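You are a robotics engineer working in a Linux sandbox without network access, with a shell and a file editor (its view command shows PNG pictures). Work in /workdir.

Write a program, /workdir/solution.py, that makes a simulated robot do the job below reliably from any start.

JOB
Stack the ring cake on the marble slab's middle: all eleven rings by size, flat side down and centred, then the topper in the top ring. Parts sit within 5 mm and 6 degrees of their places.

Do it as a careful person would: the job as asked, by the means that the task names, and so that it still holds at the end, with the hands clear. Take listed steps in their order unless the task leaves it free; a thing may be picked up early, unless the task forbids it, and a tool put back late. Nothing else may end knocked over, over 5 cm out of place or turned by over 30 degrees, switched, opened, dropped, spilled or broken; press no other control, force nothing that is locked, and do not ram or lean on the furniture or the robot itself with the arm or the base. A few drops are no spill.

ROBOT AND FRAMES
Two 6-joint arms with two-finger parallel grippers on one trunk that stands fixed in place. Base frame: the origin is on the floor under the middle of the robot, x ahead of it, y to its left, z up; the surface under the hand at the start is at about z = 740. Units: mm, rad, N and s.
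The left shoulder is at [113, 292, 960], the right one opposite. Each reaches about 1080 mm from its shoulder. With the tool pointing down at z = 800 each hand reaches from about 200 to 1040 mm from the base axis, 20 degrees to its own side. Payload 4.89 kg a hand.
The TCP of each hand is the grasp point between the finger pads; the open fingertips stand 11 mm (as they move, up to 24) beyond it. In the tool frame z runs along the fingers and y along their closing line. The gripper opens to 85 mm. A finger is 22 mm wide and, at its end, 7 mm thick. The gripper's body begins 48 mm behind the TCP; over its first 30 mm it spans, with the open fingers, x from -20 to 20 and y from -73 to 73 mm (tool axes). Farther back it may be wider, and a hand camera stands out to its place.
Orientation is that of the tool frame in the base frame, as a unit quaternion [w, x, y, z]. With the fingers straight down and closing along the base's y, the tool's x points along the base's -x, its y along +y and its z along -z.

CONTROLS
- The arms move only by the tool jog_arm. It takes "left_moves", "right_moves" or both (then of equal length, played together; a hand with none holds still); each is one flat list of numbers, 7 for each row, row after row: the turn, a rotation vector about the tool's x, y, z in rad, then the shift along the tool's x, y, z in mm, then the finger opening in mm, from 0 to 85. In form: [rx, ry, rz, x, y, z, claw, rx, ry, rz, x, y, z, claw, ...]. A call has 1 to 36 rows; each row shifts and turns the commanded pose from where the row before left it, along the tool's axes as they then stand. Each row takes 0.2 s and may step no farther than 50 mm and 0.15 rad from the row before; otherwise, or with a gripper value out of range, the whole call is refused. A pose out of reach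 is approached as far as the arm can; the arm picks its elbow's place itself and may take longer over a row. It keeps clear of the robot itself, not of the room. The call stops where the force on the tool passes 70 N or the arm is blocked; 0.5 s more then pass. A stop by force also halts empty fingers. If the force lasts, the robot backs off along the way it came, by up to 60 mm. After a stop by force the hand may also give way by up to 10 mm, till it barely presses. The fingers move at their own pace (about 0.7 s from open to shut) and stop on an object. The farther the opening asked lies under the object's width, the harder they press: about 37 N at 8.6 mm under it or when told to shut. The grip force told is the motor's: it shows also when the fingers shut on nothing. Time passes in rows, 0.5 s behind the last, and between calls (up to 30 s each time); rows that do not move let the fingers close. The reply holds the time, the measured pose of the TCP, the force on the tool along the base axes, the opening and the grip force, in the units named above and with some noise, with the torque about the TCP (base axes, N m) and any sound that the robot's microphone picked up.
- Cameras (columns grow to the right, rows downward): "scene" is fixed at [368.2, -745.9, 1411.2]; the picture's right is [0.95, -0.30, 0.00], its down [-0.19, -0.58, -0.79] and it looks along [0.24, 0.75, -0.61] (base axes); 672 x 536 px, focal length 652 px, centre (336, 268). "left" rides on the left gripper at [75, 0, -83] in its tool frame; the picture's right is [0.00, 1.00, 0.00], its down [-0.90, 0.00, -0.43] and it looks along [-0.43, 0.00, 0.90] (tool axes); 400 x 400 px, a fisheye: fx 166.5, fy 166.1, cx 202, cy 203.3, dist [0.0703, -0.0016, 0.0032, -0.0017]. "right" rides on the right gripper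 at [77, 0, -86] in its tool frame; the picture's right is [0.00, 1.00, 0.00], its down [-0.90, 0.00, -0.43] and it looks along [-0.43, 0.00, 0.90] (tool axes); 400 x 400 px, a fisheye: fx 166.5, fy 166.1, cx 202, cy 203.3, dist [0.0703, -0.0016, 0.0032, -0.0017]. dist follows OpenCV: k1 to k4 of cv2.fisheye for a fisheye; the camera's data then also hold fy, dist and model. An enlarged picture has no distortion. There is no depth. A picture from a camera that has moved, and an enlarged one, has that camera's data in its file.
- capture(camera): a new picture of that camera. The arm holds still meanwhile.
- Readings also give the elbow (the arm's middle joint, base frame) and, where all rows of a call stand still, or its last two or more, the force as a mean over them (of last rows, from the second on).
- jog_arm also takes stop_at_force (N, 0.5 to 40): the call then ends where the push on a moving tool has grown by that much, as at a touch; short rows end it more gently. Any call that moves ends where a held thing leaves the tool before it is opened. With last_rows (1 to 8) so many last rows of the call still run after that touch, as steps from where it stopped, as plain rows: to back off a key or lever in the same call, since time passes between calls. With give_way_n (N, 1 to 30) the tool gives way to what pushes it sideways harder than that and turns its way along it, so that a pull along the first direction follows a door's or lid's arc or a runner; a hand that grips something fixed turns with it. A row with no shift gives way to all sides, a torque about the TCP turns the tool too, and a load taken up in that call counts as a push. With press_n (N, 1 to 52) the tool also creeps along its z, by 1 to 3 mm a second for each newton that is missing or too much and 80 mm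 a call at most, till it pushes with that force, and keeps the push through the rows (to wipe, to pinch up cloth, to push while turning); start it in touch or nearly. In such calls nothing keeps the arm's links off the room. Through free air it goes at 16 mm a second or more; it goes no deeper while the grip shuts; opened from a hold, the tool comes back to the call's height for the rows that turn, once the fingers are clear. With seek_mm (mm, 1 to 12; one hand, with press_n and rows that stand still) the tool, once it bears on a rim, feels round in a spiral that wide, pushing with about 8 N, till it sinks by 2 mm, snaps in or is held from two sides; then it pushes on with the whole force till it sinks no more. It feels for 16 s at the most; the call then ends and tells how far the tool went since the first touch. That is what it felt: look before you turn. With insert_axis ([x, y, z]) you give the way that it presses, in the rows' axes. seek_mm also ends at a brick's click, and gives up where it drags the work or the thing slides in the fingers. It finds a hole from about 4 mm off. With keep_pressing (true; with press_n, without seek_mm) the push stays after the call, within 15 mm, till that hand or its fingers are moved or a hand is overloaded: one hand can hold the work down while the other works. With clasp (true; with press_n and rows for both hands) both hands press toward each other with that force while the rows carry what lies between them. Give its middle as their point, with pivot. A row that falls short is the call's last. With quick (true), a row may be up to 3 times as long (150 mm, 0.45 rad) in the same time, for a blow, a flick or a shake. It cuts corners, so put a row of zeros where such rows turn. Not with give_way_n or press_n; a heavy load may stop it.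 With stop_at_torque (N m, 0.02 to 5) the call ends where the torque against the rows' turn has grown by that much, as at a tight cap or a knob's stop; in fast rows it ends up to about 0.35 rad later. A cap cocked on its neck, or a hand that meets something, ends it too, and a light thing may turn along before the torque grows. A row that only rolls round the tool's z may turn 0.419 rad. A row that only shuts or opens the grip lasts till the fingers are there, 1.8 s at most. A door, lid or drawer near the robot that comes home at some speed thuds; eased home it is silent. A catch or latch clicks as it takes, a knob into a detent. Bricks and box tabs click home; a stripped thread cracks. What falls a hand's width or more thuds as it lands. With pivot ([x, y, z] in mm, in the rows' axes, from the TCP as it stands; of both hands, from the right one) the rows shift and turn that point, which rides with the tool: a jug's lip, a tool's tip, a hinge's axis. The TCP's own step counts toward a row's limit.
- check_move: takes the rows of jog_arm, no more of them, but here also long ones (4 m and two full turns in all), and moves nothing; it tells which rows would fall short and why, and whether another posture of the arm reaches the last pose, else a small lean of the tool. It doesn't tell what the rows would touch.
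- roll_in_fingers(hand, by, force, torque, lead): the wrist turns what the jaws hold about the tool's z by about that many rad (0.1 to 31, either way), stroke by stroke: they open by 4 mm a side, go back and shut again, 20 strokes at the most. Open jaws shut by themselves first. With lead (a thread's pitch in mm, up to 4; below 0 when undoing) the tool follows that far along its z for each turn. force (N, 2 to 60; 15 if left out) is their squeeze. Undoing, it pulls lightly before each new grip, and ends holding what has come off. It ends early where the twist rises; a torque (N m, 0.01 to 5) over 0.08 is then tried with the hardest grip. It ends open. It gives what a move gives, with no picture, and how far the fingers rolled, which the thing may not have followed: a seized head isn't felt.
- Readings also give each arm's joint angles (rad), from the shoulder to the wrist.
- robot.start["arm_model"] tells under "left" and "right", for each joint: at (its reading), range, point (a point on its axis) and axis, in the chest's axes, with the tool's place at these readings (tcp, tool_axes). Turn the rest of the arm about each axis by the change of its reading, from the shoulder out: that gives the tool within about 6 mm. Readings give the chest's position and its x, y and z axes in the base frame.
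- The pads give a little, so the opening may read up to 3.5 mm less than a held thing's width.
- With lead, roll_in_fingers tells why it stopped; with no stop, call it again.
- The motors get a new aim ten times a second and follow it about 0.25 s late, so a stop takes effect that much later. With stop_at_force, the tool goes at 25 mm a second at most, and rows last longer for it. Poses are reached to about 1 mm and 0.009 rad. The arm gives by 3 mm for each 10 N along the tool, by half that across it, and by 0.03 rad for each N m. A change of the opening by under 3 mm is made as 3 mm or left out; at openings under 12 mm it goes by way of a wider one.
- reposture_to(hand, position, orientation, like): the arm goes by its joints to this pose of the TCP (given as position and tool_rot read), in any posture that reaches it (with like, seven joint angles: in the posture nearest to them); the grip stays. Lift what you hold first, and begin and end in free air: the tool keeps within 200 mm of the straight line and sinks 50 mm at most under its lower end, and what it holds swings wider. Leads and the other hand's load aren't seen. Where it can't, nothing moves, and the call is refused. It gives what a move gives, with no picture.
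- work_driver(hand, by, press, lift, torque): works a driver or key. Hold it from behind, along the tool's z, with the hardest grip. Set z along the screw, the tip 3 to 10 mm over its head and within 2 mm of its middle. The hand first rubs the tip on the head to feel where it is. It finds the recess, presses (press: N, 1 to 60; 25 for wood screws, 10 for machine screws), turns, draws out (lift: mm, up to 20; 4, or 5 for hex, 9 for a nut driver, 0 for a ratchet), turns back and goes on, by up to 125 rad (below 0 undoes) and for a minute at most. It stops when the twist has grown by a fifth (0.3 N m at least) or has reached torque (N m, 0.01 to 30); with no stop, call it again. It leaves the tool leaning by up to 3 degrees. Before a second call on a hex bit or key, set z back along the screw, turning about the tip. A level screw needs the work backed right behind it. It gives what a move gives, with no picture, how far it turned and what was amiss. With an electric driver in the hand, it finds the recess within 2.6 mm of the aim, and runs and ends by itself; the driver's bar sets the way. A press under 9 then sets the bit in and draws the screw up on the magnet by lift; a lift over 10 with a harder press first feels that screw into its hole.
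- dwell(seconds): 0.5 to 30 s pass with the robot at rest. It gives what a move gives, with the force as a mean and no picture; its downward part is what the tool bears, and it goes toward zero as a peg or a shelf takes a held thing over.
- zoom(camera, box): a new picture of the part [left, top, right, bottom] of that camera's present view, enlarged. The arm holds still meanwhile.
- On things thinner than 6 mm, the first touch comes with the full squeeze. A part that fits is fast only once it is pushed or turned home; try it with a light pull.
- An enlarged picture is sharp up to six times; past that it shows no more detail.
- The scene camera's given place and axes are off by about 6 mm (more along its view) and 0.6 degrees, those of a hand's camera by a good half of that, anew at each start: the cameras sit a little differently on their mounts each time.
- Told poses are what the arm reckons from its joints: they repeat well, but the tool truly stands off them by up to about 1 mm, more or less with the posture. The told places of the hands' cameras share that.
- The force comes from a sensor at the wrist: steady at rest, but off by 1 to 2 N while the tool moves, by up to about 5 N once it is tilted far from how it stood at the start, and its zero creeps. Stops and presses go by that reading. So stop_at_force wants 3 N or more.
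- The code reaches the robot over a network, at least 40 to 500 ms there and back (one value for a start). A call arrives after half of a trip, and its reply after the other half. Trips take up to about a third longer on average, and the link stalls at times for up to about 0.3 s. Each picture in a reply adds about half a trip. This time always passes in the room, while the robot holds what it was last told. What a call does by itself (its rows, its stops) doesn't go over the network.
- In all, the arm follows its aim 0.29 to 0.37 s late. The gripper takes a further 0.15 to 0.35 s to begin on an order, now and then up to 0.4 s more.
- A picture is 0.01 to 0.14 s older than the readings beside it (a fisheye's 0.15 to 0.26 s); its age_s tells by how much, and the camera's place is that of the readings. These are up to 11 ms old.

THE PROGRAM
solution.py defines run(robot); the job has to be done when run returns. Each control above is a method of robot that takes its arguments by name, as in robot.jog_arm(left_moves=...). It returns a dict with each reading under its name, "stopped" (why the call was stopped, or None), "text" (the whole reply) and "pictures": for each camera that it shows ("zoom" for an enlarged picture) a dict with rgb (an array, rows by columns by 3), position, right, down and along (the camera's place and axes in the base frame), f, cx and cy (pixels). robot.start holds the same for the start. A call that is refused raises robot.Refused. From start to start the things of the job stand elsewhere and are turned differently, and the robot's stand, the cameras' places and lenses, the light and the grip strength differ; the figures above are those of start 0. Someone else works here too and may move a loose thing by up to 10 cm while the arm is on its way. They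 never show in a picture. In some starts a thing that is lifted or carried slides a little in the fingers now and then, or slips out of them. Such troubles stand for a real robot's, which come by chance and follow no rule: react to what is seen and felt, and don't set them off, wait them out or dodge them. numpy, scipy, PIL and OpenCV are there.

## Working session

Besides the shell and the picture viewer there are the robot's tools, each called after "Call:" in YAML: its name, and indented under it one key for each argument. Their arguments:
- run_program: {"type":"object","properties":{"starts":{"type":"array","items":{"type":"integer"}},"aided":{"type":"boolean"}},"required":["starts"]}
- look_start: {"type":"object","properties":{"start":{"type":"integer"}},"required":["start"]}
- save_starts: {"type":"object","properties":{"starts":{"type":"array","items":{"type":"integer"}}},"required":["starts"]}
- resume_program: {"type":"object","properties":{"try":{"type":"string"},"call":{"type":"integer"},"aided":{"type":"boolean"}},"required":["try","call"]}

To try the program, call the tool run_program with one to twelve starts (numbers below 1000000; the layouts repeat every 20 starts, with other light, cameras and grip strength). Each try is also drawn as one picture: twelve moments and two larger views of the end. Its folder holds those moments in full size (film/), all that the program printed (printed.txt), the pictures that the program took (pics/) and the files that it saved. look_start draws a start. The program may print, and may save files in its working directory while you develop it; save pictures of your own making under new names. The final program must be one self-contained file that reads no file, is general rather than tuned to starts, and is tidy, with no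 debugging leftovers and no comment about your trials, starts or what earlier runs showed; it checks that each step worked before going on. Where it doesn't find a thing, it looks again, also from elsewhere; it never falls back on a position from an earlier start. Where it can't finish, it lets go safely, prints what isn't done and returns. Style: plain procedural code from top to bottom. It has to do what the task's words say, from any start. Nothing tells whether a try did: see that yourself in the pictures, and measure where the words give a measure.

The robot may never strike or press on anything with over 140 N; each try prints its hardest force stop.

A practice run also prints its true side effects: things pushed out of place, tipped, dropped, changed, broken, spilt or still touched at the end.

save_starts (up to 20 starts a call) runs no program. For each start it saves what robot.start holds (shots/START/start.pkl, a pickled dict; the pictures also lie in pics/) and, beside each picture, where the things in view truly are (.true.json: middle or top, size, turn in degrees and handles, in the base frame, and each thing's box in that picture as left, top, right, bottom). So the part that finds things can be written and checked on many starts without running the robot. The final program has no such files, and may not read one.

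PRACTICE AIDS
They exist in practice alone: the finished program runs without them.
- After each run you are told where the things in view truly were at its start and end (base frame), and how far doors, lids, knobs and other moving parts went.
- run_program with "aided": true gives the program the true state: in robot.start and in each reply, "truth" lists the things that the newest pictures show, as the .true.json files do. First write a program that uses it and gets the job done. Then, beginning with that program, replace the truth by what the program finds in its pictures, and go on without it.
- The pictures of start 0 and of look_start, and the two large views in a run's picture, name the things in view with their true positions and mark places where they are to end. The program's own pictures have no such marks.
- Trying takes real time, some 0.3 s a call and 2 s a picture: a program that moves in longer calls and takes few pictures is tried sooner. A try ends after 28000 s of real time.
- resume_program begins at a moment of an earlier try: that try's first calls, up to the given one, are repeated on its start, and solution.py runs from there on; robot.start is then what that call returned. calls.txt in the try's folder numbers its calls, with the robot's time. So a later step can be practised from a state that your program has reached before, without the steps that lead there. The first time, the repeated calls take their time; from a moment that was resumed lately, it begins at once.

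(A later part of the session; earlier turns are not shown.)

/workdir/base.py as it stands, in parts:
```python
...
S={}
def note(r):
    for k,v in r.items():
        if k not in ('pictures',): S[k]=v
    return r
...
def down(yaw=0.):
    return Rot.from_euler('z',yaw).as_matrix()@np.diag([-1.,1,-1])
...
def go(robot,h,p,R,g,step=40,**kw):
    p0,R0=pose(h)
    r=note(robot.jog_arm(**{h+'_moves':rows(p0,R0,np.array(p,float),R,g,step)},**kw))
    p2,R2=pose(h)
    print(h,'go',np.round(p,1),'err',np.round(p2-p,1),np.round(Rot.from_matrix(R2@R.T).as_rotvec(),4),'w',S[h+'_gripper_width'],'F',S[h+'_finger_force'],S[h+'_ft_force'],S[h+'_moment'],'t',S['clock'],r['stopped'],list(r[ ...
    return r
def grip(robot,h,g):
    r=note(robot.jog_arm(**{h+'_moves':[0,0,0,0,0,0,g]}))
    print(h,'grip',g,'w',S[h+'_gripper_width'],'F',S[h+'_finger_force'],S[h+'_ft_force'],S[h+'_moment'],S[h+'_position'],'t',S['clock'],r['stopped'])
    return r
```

Call:
run_program:
  starts: [0]
  aided: true

```text
start 0: the program crashed; ended at 60 s after 49 calls; force stops 0; side effects: cake ring3 is still touched; picture: runs/003_start0/film.png
truly, at the start (base frame, mm): marble cake slab middle [552.0, 62.0, 749.0], turned -91.0 degrees; cake ring middle [680.0, 432.0, 752.0], turned 94.0 degrees; cake ring middle [698.0, -271.0, 752.0], turned 130.0 degrees; cake ring middle [565.0, 294.0, 752.0], turned 174.0 degrees; cake ring middle [568.0, -131.0, 752.0], turned -150.0 degrees; cake ring middle [714.0, -121.0, 752.0], turned -110.0 degrees; cake ring middle [714.0, 284.0, 752.0], turned -66.0 degrees; cake ring middle [563.0, -305.0, 752.0], turned -30.0 degrees; cake ring middle [533.0, 453.0, 752.0], turned 14.0 degrees; cake ring middle [680.0, 432.0, 752.0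], turned 54.0 degrees; cake ring middle [698.0, -271.0, 752.0], turned 90.0 degrees; cake ring middle [565.0, 294.0, 752.0], turned 134.0 degrees; chocolate topper middle [513.0, -221.0, 765.0], turned 90.0 degrees; grey baking sheet middle [626.0, 369.0, 744.0], turned -86.0 degrees; black baking sheet middle [638.0, -205.0, 744.0], turned -90.0 degrees; ring cake leaflet middle [917.0, 95.0, 873.0], turned -89.0 degrees
truly, at the end (base frame, mm): marble cake slab middle [552.0, 62.0, 749.0], turned -91.0 degrees; cake ring middle [680.0, 432.0, 752.0], turned 94.0 degrees; cake ring middle [698.0, -271.0, 752.0], turned 130.0 degrees; cake ring middle [565.0, 294.0, 752.0], turned 174.0 degrees; cake ring middle [569.0, -132.0, 769.0], turned -152.0 degrees; cake ring middle [714.0, -121.0, 752.0], turned -110.0 degrees; cake ring middle [714.0, 284.0, 752.0], turned -66.0 degrees; cake ring middle [563.0, -305.0, 752.0], turned -30.0 degrees; cake ring middle [533.0, 453.0, 752.0], turned 14.0 degrees; cake ring middle [680.0, 432.0, 752.0], turned 54.0 degrees; cake ring middle [698.0, -271.0, 752.0], turned 90.0 degrees; cake ring middle [565.0, 294.0, 752.0], turned 134.0 degrees; chocolate topper middle [513.0, -221.0, 765.0], turned 90.0 degrees; black baking sheet middle [638.0, -205.0, 744.0], turned -90.0 degrees; grey baking sheet middle [626.0, 369.0, 744.0], turned -86.0 degrees; ring cake leaflet middle [917.0, 95.0, 873.0], turned -89.0 degrees
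t: [0.0, 0.0, 1.0, 0.002]
right_ft_force: [0.3, -0.2, 0.7]
right_mean force: [0.14, -0.11, 0.66]
right_moment: [0.04, 0.0, 0.03]
right_gripper_width: 14.0
right_finger_force: 5.0
right_joint angles: [0.194, 0.518, 0.0, 1.986, 2.505, 1.567, 0.194]
right_elbow: [264.9, -373.1, 1328.9]
chest position: [-0.1, -0.0, 959.9]
chest axes: [[1.0, 0.0, 0.0], [0.0, 1.0, 0.0], [0.0, 0.0, 1.0]]
right go [ 568 -183  830] err [-0.1  0.7 -0.3] [-0.006  0.     0.   ] w 13.7 F 4.4 [0.3, 0.0, -0.7] [-0.01, 0.05, 0.01] t 57.1 None []
clock: 58.7
left_position: [618.9, 504.9, 1005.9]
left_tool_rot: [0.0, 0.0, 1.0, 0.0]
left_ft_force: [0.2, -0.4, 0.2]
left_mean force: [0.2, -0.36, 0.16]
left_moment: [0.03, 0.03, -0.01]
left_gripper_width: 85.1
left_finger_force: 0.1
left_joint angles: [-0.391, 0.187, 0.0, 1.721, 1.908, 1.571, -0.391]
left_elbow: [135.9, 444.0, 1378.2]
right_position: [567.9, -182.1, 829.7]
right_tool_rot: [0.0, 0.0, 1.0, -0.003]
right_ft_force: [0.4, -0.1, -0.8]
right_mean force: [0.34, -0.28, -0.83]
right_moment: [0.01, 0.07, 0.02]
right_gripper_width: 13.7
right_finger_force: 3.3
right_joint angles: [0.199, 0.408, 0.0, 1.951, 2.358, 1.576, 0.199]
right_elbow: [223.9, -380.0, 1350.0]
chest position: [-0.1, -0.0, 959.9]
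chest axes: [[1.0, 0.0, 0.0], [0.0, 1.0, 0.0], [0.0, 0.0, 1.0]]
[{'name': 'cake ring', 'centre': [569.0, -135.0, 784.0], 'size': [120.0, 120.0, 16.0], 'yaw': -154.0, 'tilt': 25, 'foot_top_z': [742.0, 826.0]}]
right go [ 568 -183  776] err [-0.6  0.9 32.8] [0.    0.002 0.   ] w 13.2 F 2.0 [0.0, 0.1, 0.4] [-0.01, 0.0, 0.03] t 60.2 stopped in row 1 (right hand): the held thing left the tool; the commanded pose is now the measured one []
Traceback (most recent call last):
  File "solution.py", line 62, in run
    r=go(robot,h,[568,-131-52,765],down(),13,step=1,stop_at_force=3); print(r['text'])
  File "solution.py", line 23, in go
    r=note(robot.jog_arm(**{h+'_moves':rows(p0,R0,np.array(p,float),R,g,step)},**kw))
           ~~~~~~~~~~~~~^^^^^^^^^^^^^^^^^^^^^^^^^^^^^^^^^^^^^^^^^^^^^^^^^^^^^^^^^^^^
Refused: moves must be a list of 7 to 252 entries
```

```bash
cd /workdir; grep -E "^(right|left) (go|grip)|stopped|right_mean|right_position" runs/003_start0/printed.txt | cut -c1-260; ls runs/003_start0/pics; python3 -c "
from PIL import Image
import glob
fs=sorted(glob.glob('runs/003_start0/pics/*.png'))[3:]
W=Image.new('RGB',(600*4,600*2))
for i,f in enumerate(fs[:8]):
    im=Image.open(f); s=600/max(im.size)
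    W.paste(im.resize((int(im.size[0]*s),int(im.size[1]*s)),Image.LANCZOS),((i%4)*600,(i//4)*600))
W.save('pics/a.png')
"
```

```text
right go [420 -60 850] err [ 0.  -0.7 -0.2] [ 0.    -0.002  0.   ] w 85.1 F 0.1 [0.7, 0.2, 0.5] [-0.02, 0.08, 0.03] t 1.9 None []
right_position: [420.0, -60.7, 849.8]
right grip 85 w 85.1 F 0.1 [0.6, 0.1, 0.1] [-0.01, 0.07, 0.03] [420.2, -60.6, 849.9] t 2.9 None
right go [420 -60 772] err [0.3 0.3 0.5] [-0.002  0.002  0.   ] w 85.1 F 0.0 [0.4, -0.1, 0.4] [0.02, 0.05, 0.03] t 4.1 None []
right go [420 -60 745] err [0.6 0.5 5.6] [0. 0. 0.] w 85.1 F 0.3 [0.3, 0.2, 0.9] [-0.02, 0.02, 0.01] t 7.4 stopped in row 13 (right hand): the force on the tool changed by as much as was asked; the commanded pose now lies on the row's line, as far along as the
right_position: [420.6, -59.5, 750.6]
stopped in row 13 (right hand): the force on the tool changed by as much as was asked; the commanded pose now lies on the row's line, as far along as the tool got
right_position: [420.6, -59.5, 750.6]
right_mean force: [0.43, 0.1, 0.76]
right go [420 -60 790] err [-0.7 -0.2 -0.4] [ 0.    -0.002  0.   ] w 85.1 F 0.0 [0.1, 0.0, -0.1] [0.0, 0.02, 0.01] t 9.5 None []
right grip 60 w 60.5 F 0.1 [0.3, 0.3, -0.2] [-0.03, 0.05, 0.01] [419.4, -60.1, 789.7] t 11.1 None
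right go [420 -60 772] err [-0.4  0.1  0.6] [0. 0. 0.] w 60.5 F 0.1 [-0.1, 0.2, 0.4] [-0.02, -0.01, 0.02] t 12.1 None []
right go [420 -60 745] err [ 0.   0.2 13.6] [0. 0. 0.] w 60.5 F 0.3 [0.2, -0.2, 1.1] [0.04, -0.02, 0.05] t 14.6 stopped in row 9 (right hand): the force on the tool changed by as much as was asked; the commanded pose now lies on the row's line, as far along as
right_position: [420.0, -59.8, 758.6]
stopped in row 9 (right hand): the force on the tool changed by as much as was asked; the commanded pose now lies on the row's line, as far along as the tool got
right_position: [420.0, -59.7, 758.6]
right_mean force: [0.16, -0.27, 0.82]
right go [420 -60 790] err [ 0.  -0.6  0. ] [ 0.    -0.002  0.   ] w 60.5 F 0.0 [0.0, 0.0, -0.4] [-0.02, 0.0, 0.0] t 16.7 None []
right grip 40 w 40.3 F 0.1 [0.2, 0.2, -0.6] [-0.04, 0.03, 0.0] [420.1, -60.5, 790.0] t 18.3 None
right go [420 -60 772] err [-0.6 -0.2 -0.3] [0. 0. 0.] w 40.3 F 0.1 [0.1, -0.5, 0.7] [0.08, 0.02, 0.01] t 19.3 None []
right go [420 -60 745] err [ 0.3  0.5 17.2] [0. 0. 0.] w 40.3 F 0.1 [0.2, 0.5, 1.2] [-0.04, 0.03, 0.02] t 21.4 stopped in row 7 (right hand): the force on the tool changed by as much as was asked; the commanded pose now lies on the row's line, as far along as 
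right_position: [420.3, -59.5, 762.2]
stopped in row 7 (right hand): the force on the tool changed by as much as was asked; the commanded pose now lies on the row's line, as far along as the tool got
right_position: [420.3, -59.5, 762.2]
right_mean force: [0.5, 0.19, 0.61]
right go [420 -60 790] err [ 0.1 -0.7  0.2] [ 0.    -0.002  0.   ] w 40.3 F 0.1 [0.3, -0.2, -0.4] [0.04, 0.01, 0.02] t 23.7 None []
right grip 30 w 30.5 F 0.1 [0.2, 0.1, -0.5] [-0.01, 0.01, 0.02] [420.1, -60.7, 790.0] t 25.1 None
right go [420 -60 772] err [-0.7  0.5 -0.1] [0. 0. 0.] w 30.5 F 0.0 [0.3, 0.1, 0.3] [-0.02, 0.03, 0.01] t 26.1 None []
right go [420 -60 745] err [-0.1  0.6 18.3] [0. 0. 0.] w 30.5 F 0.1 [0.3, 0.2, 1.0] [-0.03, 0.02, 0.03] t 28.1 stopped in row 7 (right hand): the force on the tool changed by as much as was asked; the commanded pose now lies on the row's line, as far along as 
right_position: [419.9, -59.4, 763.3]
stopped in row 7 (right hand): the force on the tool changed by as much as was asked; the commanded pose now lies on the row's line, as far along as the tool got
right_position: [419.9, -59.4, 763.4]
right_mean force: [0.07, -0.02, 0.66]
right go [420 -60 790] err [-0.4 -0.6  0. ] [ 0.002 -0.002  0.   ] w 30.5 F 0.1 [-0.2, 0.0, 0.0] [0.01, -0.03, 0.02] t 30.3 None []
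right grip 16 w 16.5 F 0.0 [0.0, 0.0, -0.1] [0.0, 0.0, 0.03] [419.7, -60.6, 789.9] t 31.7 None
right go [420 -60 772] err [-0.2  0.8 -0.2] [0. 0. 0.] w 16.5 F 0.1 [0.3, 0.2, 0.8] [0.01, 0.01, 0.0] t 32.6 None []
right go [420 -60 745] err [ 0.  -0.1 19.1] [0. 0. 0.] w 16.5 F 0.1 [0.7, 0.2, 1.1] [-0.03, 0.1, 0.01] t 34.6 stopped in row 7 (right hand): the force on the tool changed by as much as was asked; the commanded pose now lies on the row's line, as far along as t
right_position: [420.0, -60.1, 764.1]
stopped in row 7 (right hand): the force on the tool changed by as much as was asked; the commanded pose now lies on the row's line, as far along as the tool got
right_position: [419.9, -60.1, 764.1]
right_mean force: [0.56, 0.03, 0.67]
right go [420 -60 790] err [-0.2 -0.1  0. ] [0.004 0.008 0.   ] w 16.5 F 0.0 [0.2, -0.2, -0.5] [0.02, 0.02, 0.02] t 36.8 None []
right go [420 -60 850] err [0.3 0.5 0.1] [-0.006 -0.002  0.   ] w 85.1 F 0.1 [0.4, 0.1, -0.4] [0.0, 0.06, 0.0] t 38.6 None []
right go [ 440 -221  800] err [-0.5 -0.3 -1. ] [0.004 0.    0.   ] w 85.1 F 0.1 [0.7, 0.3, -0.1] [-0.03, 0.08, 0.02] t 40.4 None []
right go [ 440 -221  850] err [1.  0.3 0.3] [ 0.004 -0.002  0.   ] w 85.1 F 0.2 [0.1, -0.1, -0.3] [0.04, 0.0, 0.01] t 42.0 None []
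right go [ 568 -183  850] err [-0.8 -0.3 -0.5] [-0.006  0.     0.   ] w 40.0 F 0.0 [-0.2, -0.3, 0.2] [0.03, -0.04, 0.01] t 43.6 None []
right go [ 568 -183  772] err [ 0.1 -0.2  0.3] [0.004 0.    0.   ] w 36.1 F 0.0 [0.2, -0.1, 0.6] [0.03, 0.02, 0.03] t 45.7 None []
right grip 30 w 30.0 F 0.0 [0.1, -0.2, 0.4] [0.05, 0.0, 0.03] [568.1, -183.2, 772.3] t 47.1 None
right grip 26 w 26.0 F 0.0 [0.0, 0.0, 0.7] [0.02, -0.01, 0.03] [568.1, -183.2, 772.3] t 48.5 None
right grip 22 w 22.1 F 0.0 [0.1, -0.2, 0.6] [0.05, 0.0, 0.03] [568.1, -183.2, 772.3] t 49.9 None
right grip 19 w 19.3 F 0.0 [-0.1, -0.2, 0.7] [0.04, -0.02, 0.03] [568.1, -183.1, 772.3] t 51.5 None
right grip 16 w 16.5 F 1.1 [0.0, -0.2, 0.2] [0.04, -0.01, 0.03] [568.1, -183.2, 772.3] t 53.1 None
right grip 13 w 14.8 F 8.1 [0.1, -0.2, 0.8] [0.03, -0.01, 0.03] [568.1, -183.2, 772.3] t 54.5 None
right_position: [568.1, -183.1, 772.4]
right_mean force: [0.14, -0.11, 0.66]
right go [ 568 -183  830] err [-0.1  0.7 -0.3] [-0.006  0.     0.   ] w 13.7 F 4.4 [0.3, 0.0, -0.7] [-0.01, 0.05, 0.01] t 57.1 None []
right_position: [567.9, -182.1, 829.7]
right_mean force: [0.34, -0.28, -0.83]
right go [ 568 -183  776] err [-0.6  0.9 32.8] [0.    0.002 0.   ] w 13.2 F 2.0 [0.0, 0.1, 0.4] [-0.01, 0.0, 0.03] t 60.2 stopped in row 1 (right hand): the held thing left the tool; the commanded pose is now the measured one []
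000_left.json
000_left.png
000_right.json
000_right.png
000_scene.json
000_scene.png
035_right.json
035_right.png
036_zoom.json
036_zoom.png
039_right.json
039_right.png
042_right.json
042_right.png
050_right.json
050_right.png
055_right.json
055_right.png
056_zoom.json
056_zoom.png
```

View /workdir/pics/a.png

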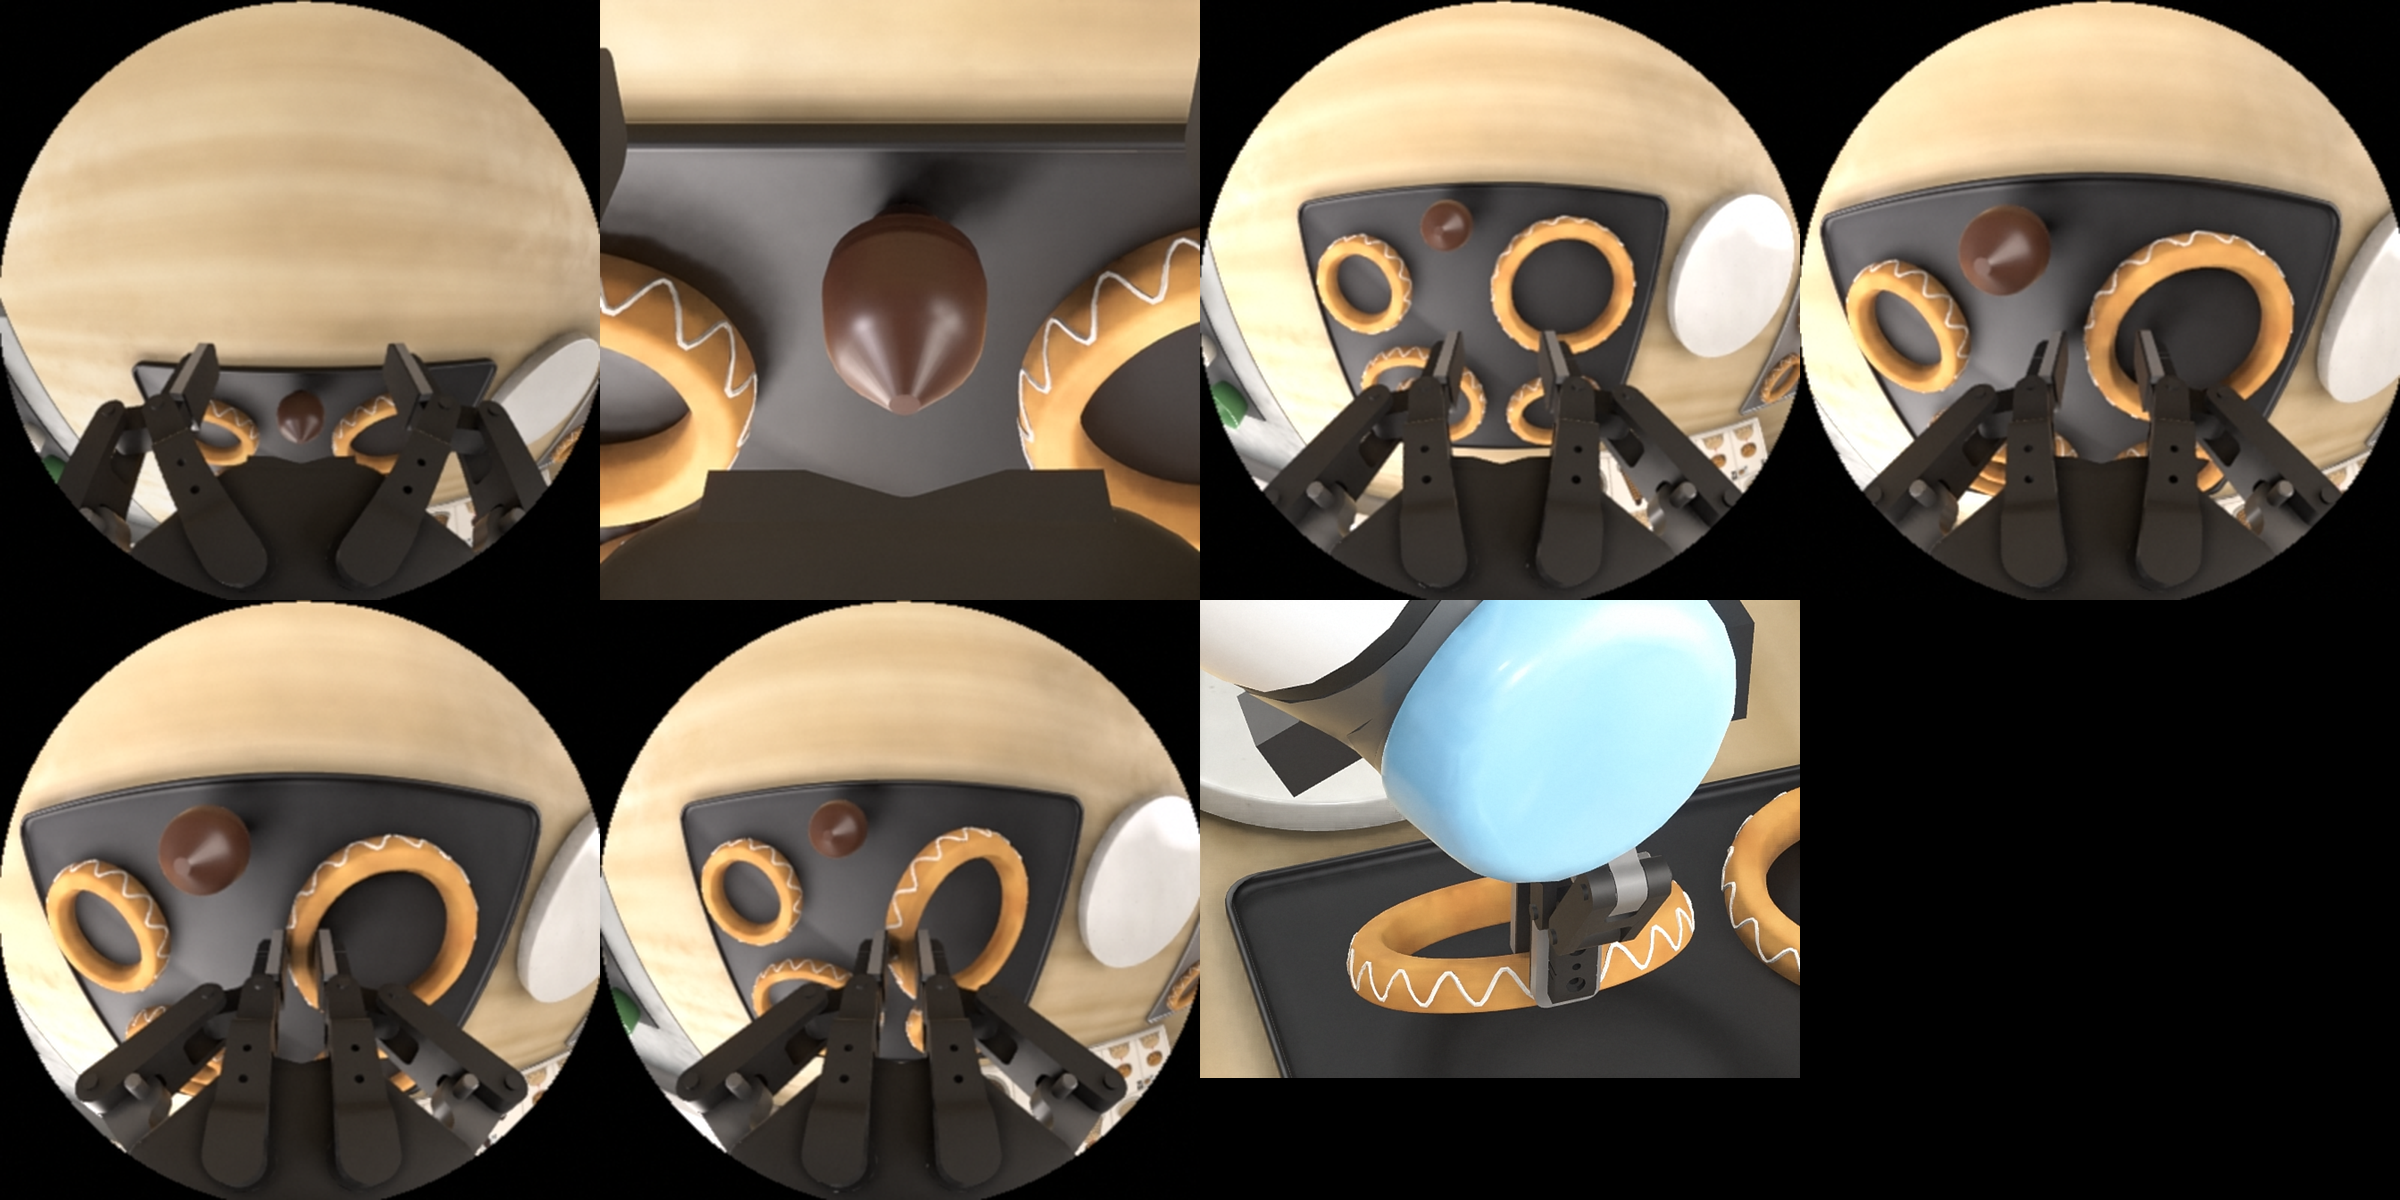

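```bash
cd /workdir; cat base.py > solution.py; cat >> solution.py <<'EOF'
def tr(r,d): return [(t['centre'],t['tilt']) for t in r['truth'] if t['size'][0]==d]
def test(robot,h,c,d,z,g,side):
    p=np.array([c[0],c[1]+side*(d/2-8),z])
    go(robot,h,[p[0],p[1],830],down(),34)
    go(robot,h,p,down(),34)
    grip(robot,h,g)
    grip(robot,h,g)
    go(robot,h,[p[0],p[1],z+50],down(),g,step=10)
    r=note(robot.dwell(seconds=1)); 
    r=robot.capture(camera=h); print('>>>',d,z,g,tr(r,d),S[h+'_mean force'],S[h+'_gripper_width'],S[h+'_finger_force'])
    r=note(robot.dwell(seconds=10)); 
    r=robot.capture(camera=h); print('>>>',d,z,g,tr(r,d),S[h+'_mean force'],S[h+'_gripper_width'],S[h+'_finger_force'])
    go(robot,h,p+[0,0,1],down(),g,step=10)
    grip(robot,h,34)
    go(robot,h,[p[0],p[1],830],down(),34)
def run(robot):
    note(robot.start)
    test(robot,'right',[568,-131],120,770,11,-1)
    test(robot,'right',[714,-121],110,770,9,-1)
    test(robot,'right',[698,-271],140,770,7,-1)
    test(robot,'left',[680,432],150,770,0,1)
    test(robot,'left',[565,294],130,770,10,1)
    go(robot,'left',[600,450,1000],down(),85)
    go(robot,'right',[500,-50,1000],down(),85)
    r=robot.zoom(camera='scene',box=[280,280,560,500])
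    r=robot.zoom(camera='scene',box=[210,120,390,250])
EOF
```

```text
(no output)
```

Call:
run_program:
  starts: [0]
  aided: true

```text
start 0: the program ran to its end; ended at 130 s after 64 calls; force stops 0; side effects: cake ring0 broken; cake ring1 broken; cake ring3 broken; cake ring4 broken; picture: runs/004_start0/film.png
truly, at the start (base frame, mm): marble cake slab middle [552.0, 62.0, 749.0], turned -91.0 degrees; cake ring middle [680.0, 432.0, 752.0], turned 94.0 degrees; cake ring middle [698.0, -271.0, 752.0], turned 130.0 degrees; cake ring middle [565.0, 294.0, 752.0], turned 174.0 degrees; cake ring middle [568.0, -131.0, 752.0], turned -150.0 degrees; cake ring middle [714.0, -121.0, 752.0], turned -110.0 degrees; cake ring middle [714.0, 284.0, 752.0], turned -66.0 degrees; cake ring middle [563.0, -305.0, 752.0], turned -30.0 degrees; cake ring middle [533.0, 453.0, 752.0], turned 14.0 degrees; cake ring middle [680.0, 432.0, 752.0], turned 54.0 degrees; cake ring middle [698.0, -271.0, 752.0], turned 90.0 degrees; cake ring middle [565.0, 294.0, 752.0], turned 134.0 degrees; chocolate topper middle [513.0, -221.0, 765.0], turned 90.0 degrees; grey baking sheet middle [626.0, 369.0, 744.0], turned -86.0 degrees; black baking sheet middle [638.0, -205.0, 744.0], turned -90.0 degrees; ring cake leaflet middle [917.0, 95.0, 873.0], turned -89.0 degrees
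truly, at the end (base frame, mm): marble cake slab middle [552.0, 62.0, 749.0], turned -91.0 degrees; cake ring middle [681.0, 518.0, 747.0], turned 166.0 degrees; cake ring middle [697.0, -264.0, 752.0], turned 131.0 degrees; cake ring middle [566.0, 294.0, 752.0], turned 175.0 degrees; cake ring middle [570.0, -131.0, 752.0], turned -152.0 degrees; cake ring middle [714.0, -121.0, 752.0], turned -111.0 degrees; cake ring middle [714.0, 284.0, 752.0], turned -66.0 degrees; cake ring middle [563.0, -305.0, 752.0], turned -30.0 degrees; cake ring middle [533.0, 453.0, 752.0], turned 14.0 degrees; cake ring middle [679.0, 450.0, 751.0], turned 61.0 degrees; cake ring middle [698.0, -275.0, 752.0], turned 89.0 degrees; cake ring middle [565.0, 296.0, 752.0], turned 133.0 degrees; chocolate topper middle [513.0, -221.0, 765.0], turned 90.0 degrees; grey baking sheet middle [626.0, 369.0, 744.0], turned -86.0 degrees; black baking sheet middle [638.0, -205.0, 744.0], turned -90.0 degrees
eft go [680. 499. 830.] err [ 0.2 -0.2  0.4] [-0.004  0.     0.   ] w 33.9 F 0.0 [-0.4, -0.3, 0.3] [0.03, -0.07, -0.01] t 77.0 None []
left go [680. 499. 770.] err [-0.7  0.6  0.3] [ 0.006 -0.002  0.   ] w 33.9 F 0.0 [-0.4, -0.3, 0.3] [0.04, -0.05, -0.01] t 78.2 None []
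left grip 0 w 12.0 F 36.6 [-0.3, 0.0, 0.6] [0.04, -0.06, -0.01] [679.4, 499.7, 770.3] t 80.2 None
left grip 0 w 11.2 F 36.0 [-0.8, -0.5, 5.7] [-0.42, 0.18, -0.01] [679.3, 499.6, 770.5] t 81.2 None
left go [680. 499. 820.] err [-0.2  0.2 -1. ] [0.    0.002 0.   ] w 7.6 F 36.8 [0.0, 0.1, -0.7] [0.02, 0.01, -0.02] t 82.9 None []
>>> 150 770 0 [([679.0, 433.0, 800.0], 0)] [-0.09, -0.05, -0.72] 5.9 36.2
>>> 150 770 0 [([679.0, 433.0, 800.0], 1)] [-0.07, -0.02, -0.71] 5.9 35.5
left go [680. 499. 771.] err [ 0.  -0.8  2.3] [-0.006  0.     0.   ] w 6.4 F 36.0 [-3.3, -0.7, 9.3] [-0.24, 0.01, -0.04] t 97.5 None []
left grip 34 w 33.9 F 0.0 [-0.4, 0.0, 1.3] [-0.01, -0.05, 0.0] [680.0, 498.5, 773.9] t 99.8 None
left go [680. 499. 830.] err [ 0.3 -0.1 -2.6] [ 0.008 -0.006  0.   ] w 33.9 F 0.1 [-0.1, -0.3, 0.0] [0.04, -0.03, -0.02] t 100.9 None []
left go [565. 351. 830.] err [-1.1 -0.8  0.3] [0.    0.002 0.002] w 33.9 F 0.0 [-0.2, 0.4, 0.1] [-0.06, 0.0, -0.02] t 102.7 None []
left go [565. 351. 770.] err [0.3 0.9 0. ] [-0.004  0.004  0.   ] w 33.9 F 0.1 [-0.4, -0.3, 0.6] [0.02, -0.06, 0.0] t 103.9 None []
left grip 10 w 14.0 F 13.0 [0.0, -0.5, 0.6] [0.05, -0.04, 0.0] [565.3, 351.9, 770.2] t 105.5 None
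left grip 10 w 12.9 F 9.4 [-0.3, -0.4, 0.8] [0.04, -0.05, -0.02] [565.3, 351.9, 770.3] t 106.5 None
left go [565. 351. 820.] err [-0.1 -0.3  0.2] [-0.004 -0.008  0.   ] w 12.3 F 8.1 [-0.1, 0.2, -0.9] [-0.01, -0.01, -0.03] t 108.2 None []
>>> 130 770 10 [([566.0, 294.0, 801.0], 1)] [-0.11, 0.22, -0.87] 12.3 7.4
>>> 130 770 10 [([566.0, 294.0, 801.0], 1)] [-0.08, 0.23, -0.83] 12.3 7.4
left go [565. 351. 771.] err [-0.1 -0.3 -0.6] [0.    0.004 0.   ] w 12.3 F 7.6 [-0.6, -0.2, 0.5] [0.0, -0.04, -0.03] t 122.8 None []
left grip 34 w 33.9 F 0.2 [-0.2, -0.2, 0.2] [0.01, -0.02, 0.0] [564.8, 350.6, 770.5] t 124.2 None
left go [565. 351. 830.] err [0.  0.7 0.3] [0.    0.004 0.002] w 33.9 F 0.0 [-0.2, 0.2, -0.2] [-0.04, -0.03, -0.03] t 125.4 None []
left go [ 600  450 1000] err [-0.7  0.9 -0.4] [-0.006 -0.008  0.   ] w 85.1 F 0.2 [-0.4, 0.0, 0.0] [-0.01, -0.05, -0.03] t 127.2 None []
right go [ 500  -50 1000] err [-0.4  0.   1.3] [-0.002  0.002  0.   ] w 85.1 F 0.1 [0.7, -0.5, 0.1] [0.08, 0.08, 0.02] t 130.0 None []
```

```bash
cd /workdir; cut -c1-220 runs/004_start0/printed.txt; cat > sheet.py <<'EOF'
import sys,glob
from PIL import Image, ImageDraw
def sheet(fs,out,cell=500,cols=4):
    rows=(len(fs)+cols-1)//cols
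    W=Image.new('RGB',(cell*cols,cell*rows))
    for i,f in enumerate(fs):
        im=Image.open(f).convert('RGB'); s=cell/max(im.size)
        im=im.resize((int(im.size[0]*s),int(im.size[1]*s)),Image.LANCZOS)
        ImageDraw.Draw(im).text((3,3),f.split('/')[-1],fill=(0,255,0))
        W.paste(im,((i%cols)*cell,(i//cols)*cell))
    W.save(out)
if __name__=='__main__':
    sheet(sys.argv[3:],'pics/a.png',int(sys.argv[1]),int(sys.argv[2]))
EOF
python3 sheet.py 500 4 $(ls runs/004_start0/pics/*.png | tail -n +4)
```

```text
right go [ 568. -183.  830.] err [-0.7  0.1 -0.3] [0. 0. 0.] w 34.4 F 0.1 [0.4, -0.1, 0.6] [0.03, 0.06, 0.01] t 2.1 None []
right go [ 568. -183.  770.] err [0.9 0.  0.6] [0. 0. 0.] w 34.4 F 0.0 [0.4, -0.2, 0.6] [0.04, 0.05, 0.03] t 3.3 None []
right grip 11 w 14.3 F 12.4 [0.4, -0.1, 0.5] [0.0, 0.04, 0.03] [568.7, -183.0, 770.6] t 4.9 None
right grip 11 w 13.2 F 8.7 [0.3, 0.0, 0.9] [0.01, 0.03, 0.05] [568.7, -183.0, 770.6] t 5.9 None
right go [ 568. -183.  820.] err [ 0.1 -0.4  0.1] [-0.002  0.     0.   ] w 12.9 F 6.3 [0.4, -0.1, -0.8] [0.0, 0.02, -0.01] t 7.7 None []
>>> 120 770 11 [([570.0, -131.0, 800.0], 1)] [0.27, -0.22, -1.01] 12.3 6.3
>>> 120 770 11 [([570.0, -131.0, 800.0], 1)] [0.29, -0.21, -1.0] 12.3 5.6
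right go [ 568. -183.  771.] err [ 0.5  0.3 -0.2] [0.006 0.    0.   ] w 12.3 F 5.5 [0.2, -0.1, 0.2] [0.01, 0.04, 0.04] t 22.3 None []
right grip 34 w 33.9 F 0.1 [0.1, 0.1, 0.4] [-0.02, 0.01, 0.04] [568.4, -182.7, 770.7] t 23.7 None
right go [ 568. -183.  830.] err [-0.3  0.2  0.8] [-0.002  0.002  0.   ] w 33.9 F 0.0 [-0.2, 0.4, -0.1] [-0.05, -0.03, 0.01] t 24.8 None []
right go [ 714. -168.  830.] err [0.2 0.2 0.1] [-0.002  0.006  0.   ] w 33.9 F 0.0 [0.0, -0.3, -0.2] [0.03, -0.04, 0.02] t 26.4 None []
right go [ 714. -168.  770.] err [ 0.5  0.4 -0.5] [ 0.004 -0.004  0.   ] w 33.9 F 0.1 [0.0, 0.0, 0.5] [0.0, -0.03, 0.02] t 27.6 None []
right grip 9 w 12.9 F 14.3 [0.1, -0.1, 0.8] [0.02, -0.01, 0.02] [714.5, -167.7, 769.5] t 29.8 None
right grip 9 w 12.0 F 11.5 [0.0, 0.0, 0.7] [0.01, -0.01, 0.03] [714.5, -167.7, 769.5] t 30.8 None
right go [ 714. -168.  820.] err [ 0.1 -0.1 -0.1] [-0.004 -0.004  0.   ] w 11.5 F 10.1 [0.4, 0.0, -0.9] [-0.02, 0.04, 0.0] t 32.8 None []
>>> 110 770 9 [([715.0, -121.0, 802.0], 1)] [0.35, 0.02, -0.67] 11.2 9.3
>>> 110 770 9 [([715.0, -121.0, 802.0], 1)] [0.31, -0.02, -0.64] 11.2 8.8
right go [ 714. -168.  771.] err [-0.2  0.2  0.3] [0.004 0.006 0.   ] w 11.2 F 9.2 [0.3, 0.0, 0.3] [-0.01, 0.02, 0.02] t 47.4 None []
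right grip 34 w 33.6 F 0.0 [0.3, -0.1, 0.5] [0.04, 0.02, 0.03] [713.7, -167.9, 771.2] t 48.8 None
right go [ 714. -168.  830.] err [-0.9  0.2 -0.3] [ 0.    -0.002  0.   ] w 33.6 F 0.1 [0.2, 0.0, -0.1] [0.0, 0.02, 0.02] t 49.9 None []
right go [ 698. -333.  830.] err [ 0.7 -0.3  0.2] [ 0.002 -0.002  0.   ] w 33.6 F 0.1 [0.3, 0.1, 0.2] [-0.03, 0.04, 0.0] t 51.7 None []
right go [ 698. -333.  770.] err [-0.5  0.3  0.2] [0. 0. 0.] w 33.6 F 0.0 [0.2, -0.2, 0.6] [0.0, 0.03, 0.02] t 52.9 None []
right grip 7 w 14.0 F 21.1 [0.1, 0.0, 0.7] [0.01, 0.02, 0.04] [697.5, -332.8, 770.4] t 54.5 None
right grip 7 w 11.5 F 16.1 [0.3, -0.3, 0.4] [0.01, -0.01, 0.0] [698.1, -332.7, 770.3] t 56.1 None
right go [ 698. -333.  820.] err [0.2 0.2 0.1] [0.    0.002 0.   ] w 10.9 F 12.9 [0.1, -0.1, -1.1] [-0.03, -0.01, 0.0] t 57.9 None []
>>> 140 770 7 [([697.0, -271.0, 801.0], 1)] [0.32, -0.22, -1.0] 10.4 11.1
>>> 140 770 7 [([697.0, -271.0, 800.0], 1)] [0.31, -0.26, -0.99] 10.1 9.8
right go [ 698. -333.  771.] err [-0.1  0.   0.2] [-0.002 -0.002  0.   ] w 10.1 F 9.6 [-0.5, 0.2, 1.9] [0.07, 0.02, 0.05] t 72.6 None []
right grip 34 w 34.4 F 0.1 [0.1, -0.2, 0.1] [0.05, 0.0, 0.03] [697.8, -332.9, 770.3] t 74.0 None
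right go [ 698. -333.  830.] err [-0.5 -1.   0.2] [-0.002 -0.002  0.   ] w 34.4 F 0.2 [0.1, -0.3, -0.3] [0.05, 0.0, 0.0] t 75.2 None []
left go [680. 499. 830.] err [ 0.2 -0.2  0.4] [-0.004  0.     0.   ] w 33.9 F 0.0 [-0.4, -0.3, 0.3] [0.03, -0.07, -0.01] t 77.0 None []
left go [680. 499. 770.] err [-0.7  0.6  0.3] [ 0.006 -0.002  0.   ] w 33.9 F 0.0 [-0.4, -0.3, 0.3] [0.04, -0.05, -0.01] t 78.2 None []
left grip 0 w 12.0 F 36.6 [-0.3, 0.0, 0.6] [0.04, -0.06, -0.01] [679.4, 499.7, 770.3] t 80.2 None
left grip 0 w 11.2 F 36.0 [-0.8, -0.5, 5.7] [-0.42, 0.18, -0.01] [679.3, 499.6, 770.5] t 81.2 None
left go [680. 499. 820.] err [-0.2  0.2 -1. ] [0.    0.002 0.   ] w 7.6 F 36.8 [0.0, 0.1, -0.7] [0.02, 0.01, -0.02] t 82.9 None []
>>> 150 770 0 [([679.0, 433.0, 800.0], 0)] [-0.09, -0.05, -0.72] 5.9 36.2
>>> 150 770 0 [([679.0, 433.0, 800.0], 1)] [-0.07, -0.02, -0.71] 5.9 35.5
left go [680. 499. 771.] err [ 0.  -0.8  2.3] [-0.006  0.     0.   ] w 6.4 F 36.0 [-3.3, -0.7, 9.3] [-0.24, 0.01, -0.04] t 97.5 None []
left grip 34 w 33.9 F 0.0 [-0.4, 0.0, 1.3] [-0.01, -0.05, 0.0] [680.0, 498.5, 773.9] t 99.8 None
left go [680. 499. 830.] err [ 0.3 -0.1 -2.6] [ 0.008 -0.006  0.   ] w 33.9 F 0.1 [-0.1, -0.3, 0.0] [0.04, -0.03, -0.02] t 100.9 None []
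left go [565. 351. 830.] err [-1.1 -0.8  0.3] [0.    0.002 0.002] w 33.9 F 0.0 [-0.2, 0.4, 0.1] [-0.06, 0.0, -0.02] t 102.7 None []
left go [565. 351. 770.] err [0.3 0.9 0. ] [-0.004  0.004  0.   ] w 33.9 F 0.1 [-0.4, -0.3, 0.6] [0.02, -0.06, 0.0] t 103.9 None []
left grip 10 w 14.0 F 13.0 [0.0, -0.5, 0.6] [0.05, -0.04, 0.0] [565.3, 351.9, 770.2] t 105.5 None
left grip 10 w 12.9 F 9.4 [-0.3, -0.4, 0.8] [0.04, -0.05, -0.02] [565.3, 351.9, 770.3] t 106.5 None
left go [565. 351. 820.] err [-0.1 -0.3  0.2] [-0.004 -0.008  0.   ] w 12.3 F 8.1 [-0.1, 0.2, -0.9] [-0.01, -0.01, -0.03] t 108.2 None []
>>> 130 770 10 [([566.0, 294.0, 801.0], 1)] [-0.11, 0.22, -0.87] 12.3 7.4
>>> 130 770 10 [([566.0, 294.0, 801.0], 1)] [-0.08, 0.23, -0.83] 12.3 7.4
left go [565. 351. 771.] err [-0.1 -0.3 -0.6] [0.    0.004 0.   ] w 12.3 F 7.6 [-0.6, -0.2, 0.5] [0.0, -0.04, -0.03] t 122.8 None []
left grip 34 w 33.9 F 0.2 [-0.2, -0.2, 0.2] [0.01, -0.02, 0.0] [564.8, 350.6, 770.5] t 124.2 None
left go [565. 351. 830.] err [0.  0.7 0.3] [0.    0.004 0.002] w 33.9 F 0.0 [-0.2, 0.2, -0.2] [-0.04, -0.03, -0.03] t 125.4 None []
left go [ 600  450 1000] err [-0.7  0.9 -0.4] [-0.006 -0.008  0.   ] w 85.1 F 0.2 [-0.4, 0.0, 0.0] [-0.01, -0.05, -0.03] t 127.2 None []
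right go [ 500  -50 1000] err [-0.4  0.   1.3] [-0.002  0.002  0.   ] w 85.1 F 0.1 [0.7, -0.5, 0.1] [0.08, 0.08, 0.02] t 130.0 None []
```

View /workdir/pics/a.png

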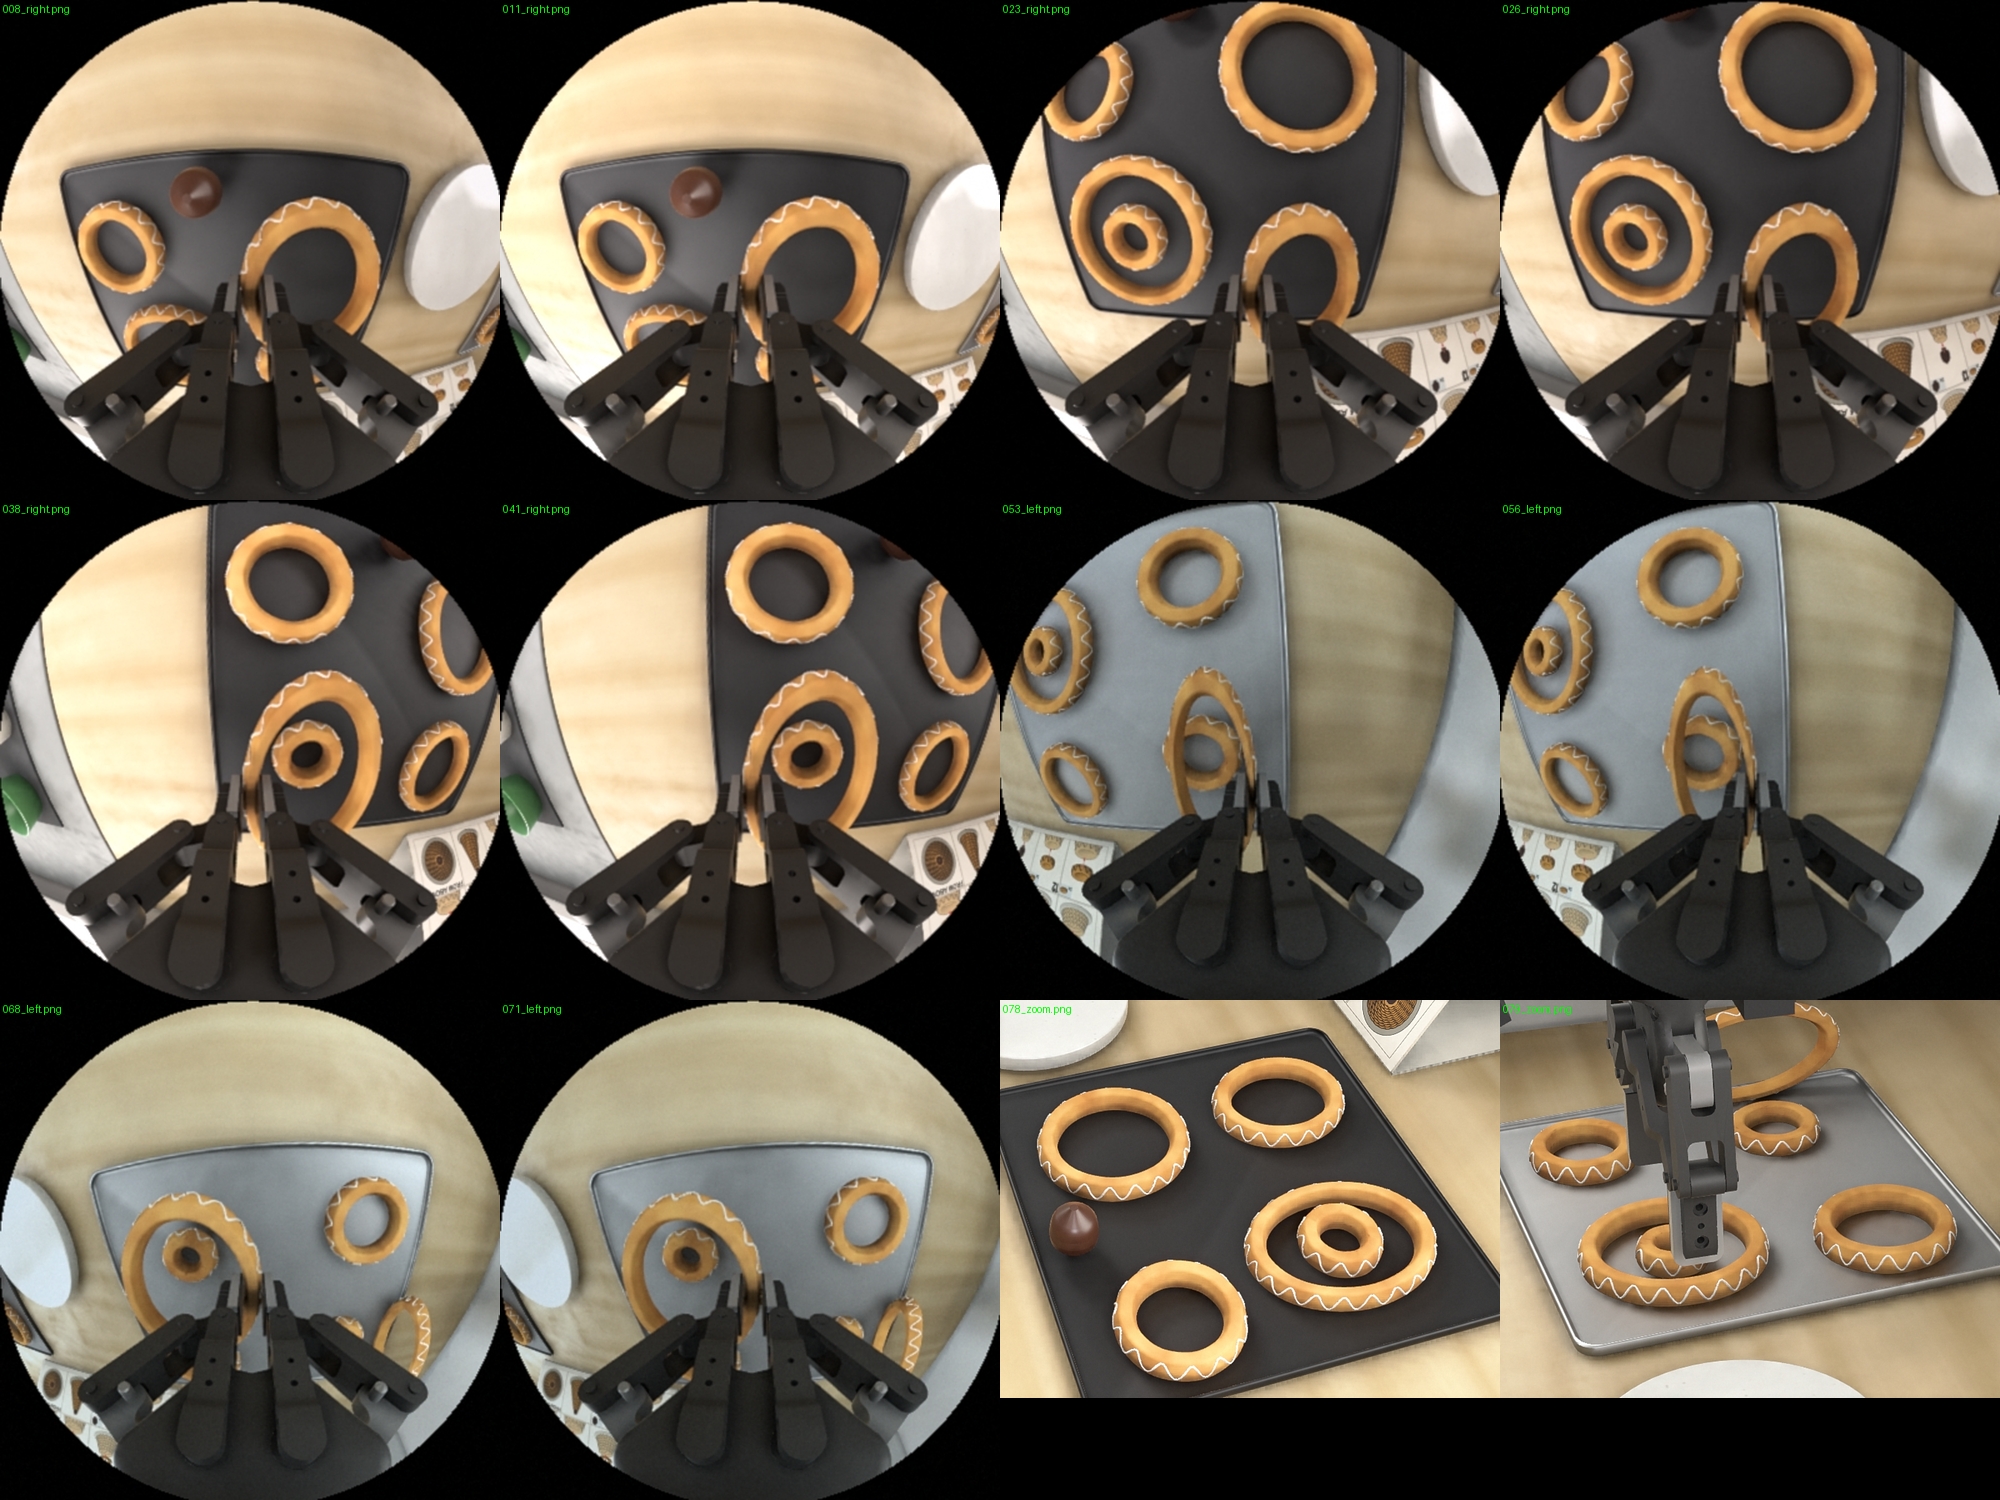

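```bash
cd /workdir; cat base.py > solution.py; cat >> solution.py <<'EOF'
def tr(r,d): return [(t['centre'],t['tilt']) for t in r['truth'] if t['size'][0]==d]
def ext(g): return np.interp(g,[0,16,30,40,60,85],[24.2,24.1,23.3,22.2,18.6,10.6])
def test(robot,h,c,d,off,g0,g,clear=0.5):
    print('=====',d,off,g0,g)
    p=np.array([c[0],c[1]+off,744+clear+max(ext(g),ext(g0))])
    go(robot,h,[p[0],p[1],830],down(),g0)
    go(robot,h,p+[0,0,4],down(),g0)
    go(robot,h,p,down(),g0,step=2)
    if abs(g0-g)>8: grip(robot,h,g+4*np.sign(g0-g))
    grip(robot,h,g)
    grip(robot,h,g)
    go(robot,h,p+[0,0,50],down(),g,step=10)
    r=note(robot.dwell(seconds=8)); 
    r=robot.capture(camera=h); print('>>>',d,g,tr(r,d),S[h+'_mean force'],S[h+'_gripper_width'],S[h+'_finger_force'])
    go(robot,h,p+[0,0,1],down(),g,step=10)
    grip(robot,h,g0)
    go(robot,h,[p[0],p[1],830],down(),g0)
def inner(d,extra): return 2*(np.sqrt((d/2-16)**2-11**2)-7)+extra
def run(robot):
    note(robot.start)
    test(robot,'left',[680,432],150,67,30,15.5)
    test(robot,'right',[698,-271],140,-62,30,14.5)
    test(robot,'left',[565,294],130,57,30,15)
    test(robot,'right',[568,-131],120,0,inner(120,-8),inner(120,1))
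    test(robot,'right',[714,-121],110,0,inner(110,-8),inner(110,3))
    test(robot,'left',[714,284],100,0,inner(100,-8),inner(100,0))
    test(robot,'right',[563,-305],90,0,inner(90,-8),inner(90,2))
    test(robot,'left',[533,453],80,0,85,78.5)
    test(robot,'left',[680,432],70,0,77,69)
    test(robot,'right',[698,-271],60,0,67,58)
    go(robot,'left',[700,370,950],down(),85)
    go(robot,'right',[700,-200,950],down(),85)
    robot.zoom(camera='left',box=[100,40,300,240])
    robot.zoom(camera='right',box=[100,40,300,240])
EOF
```

```text
(no output)
```

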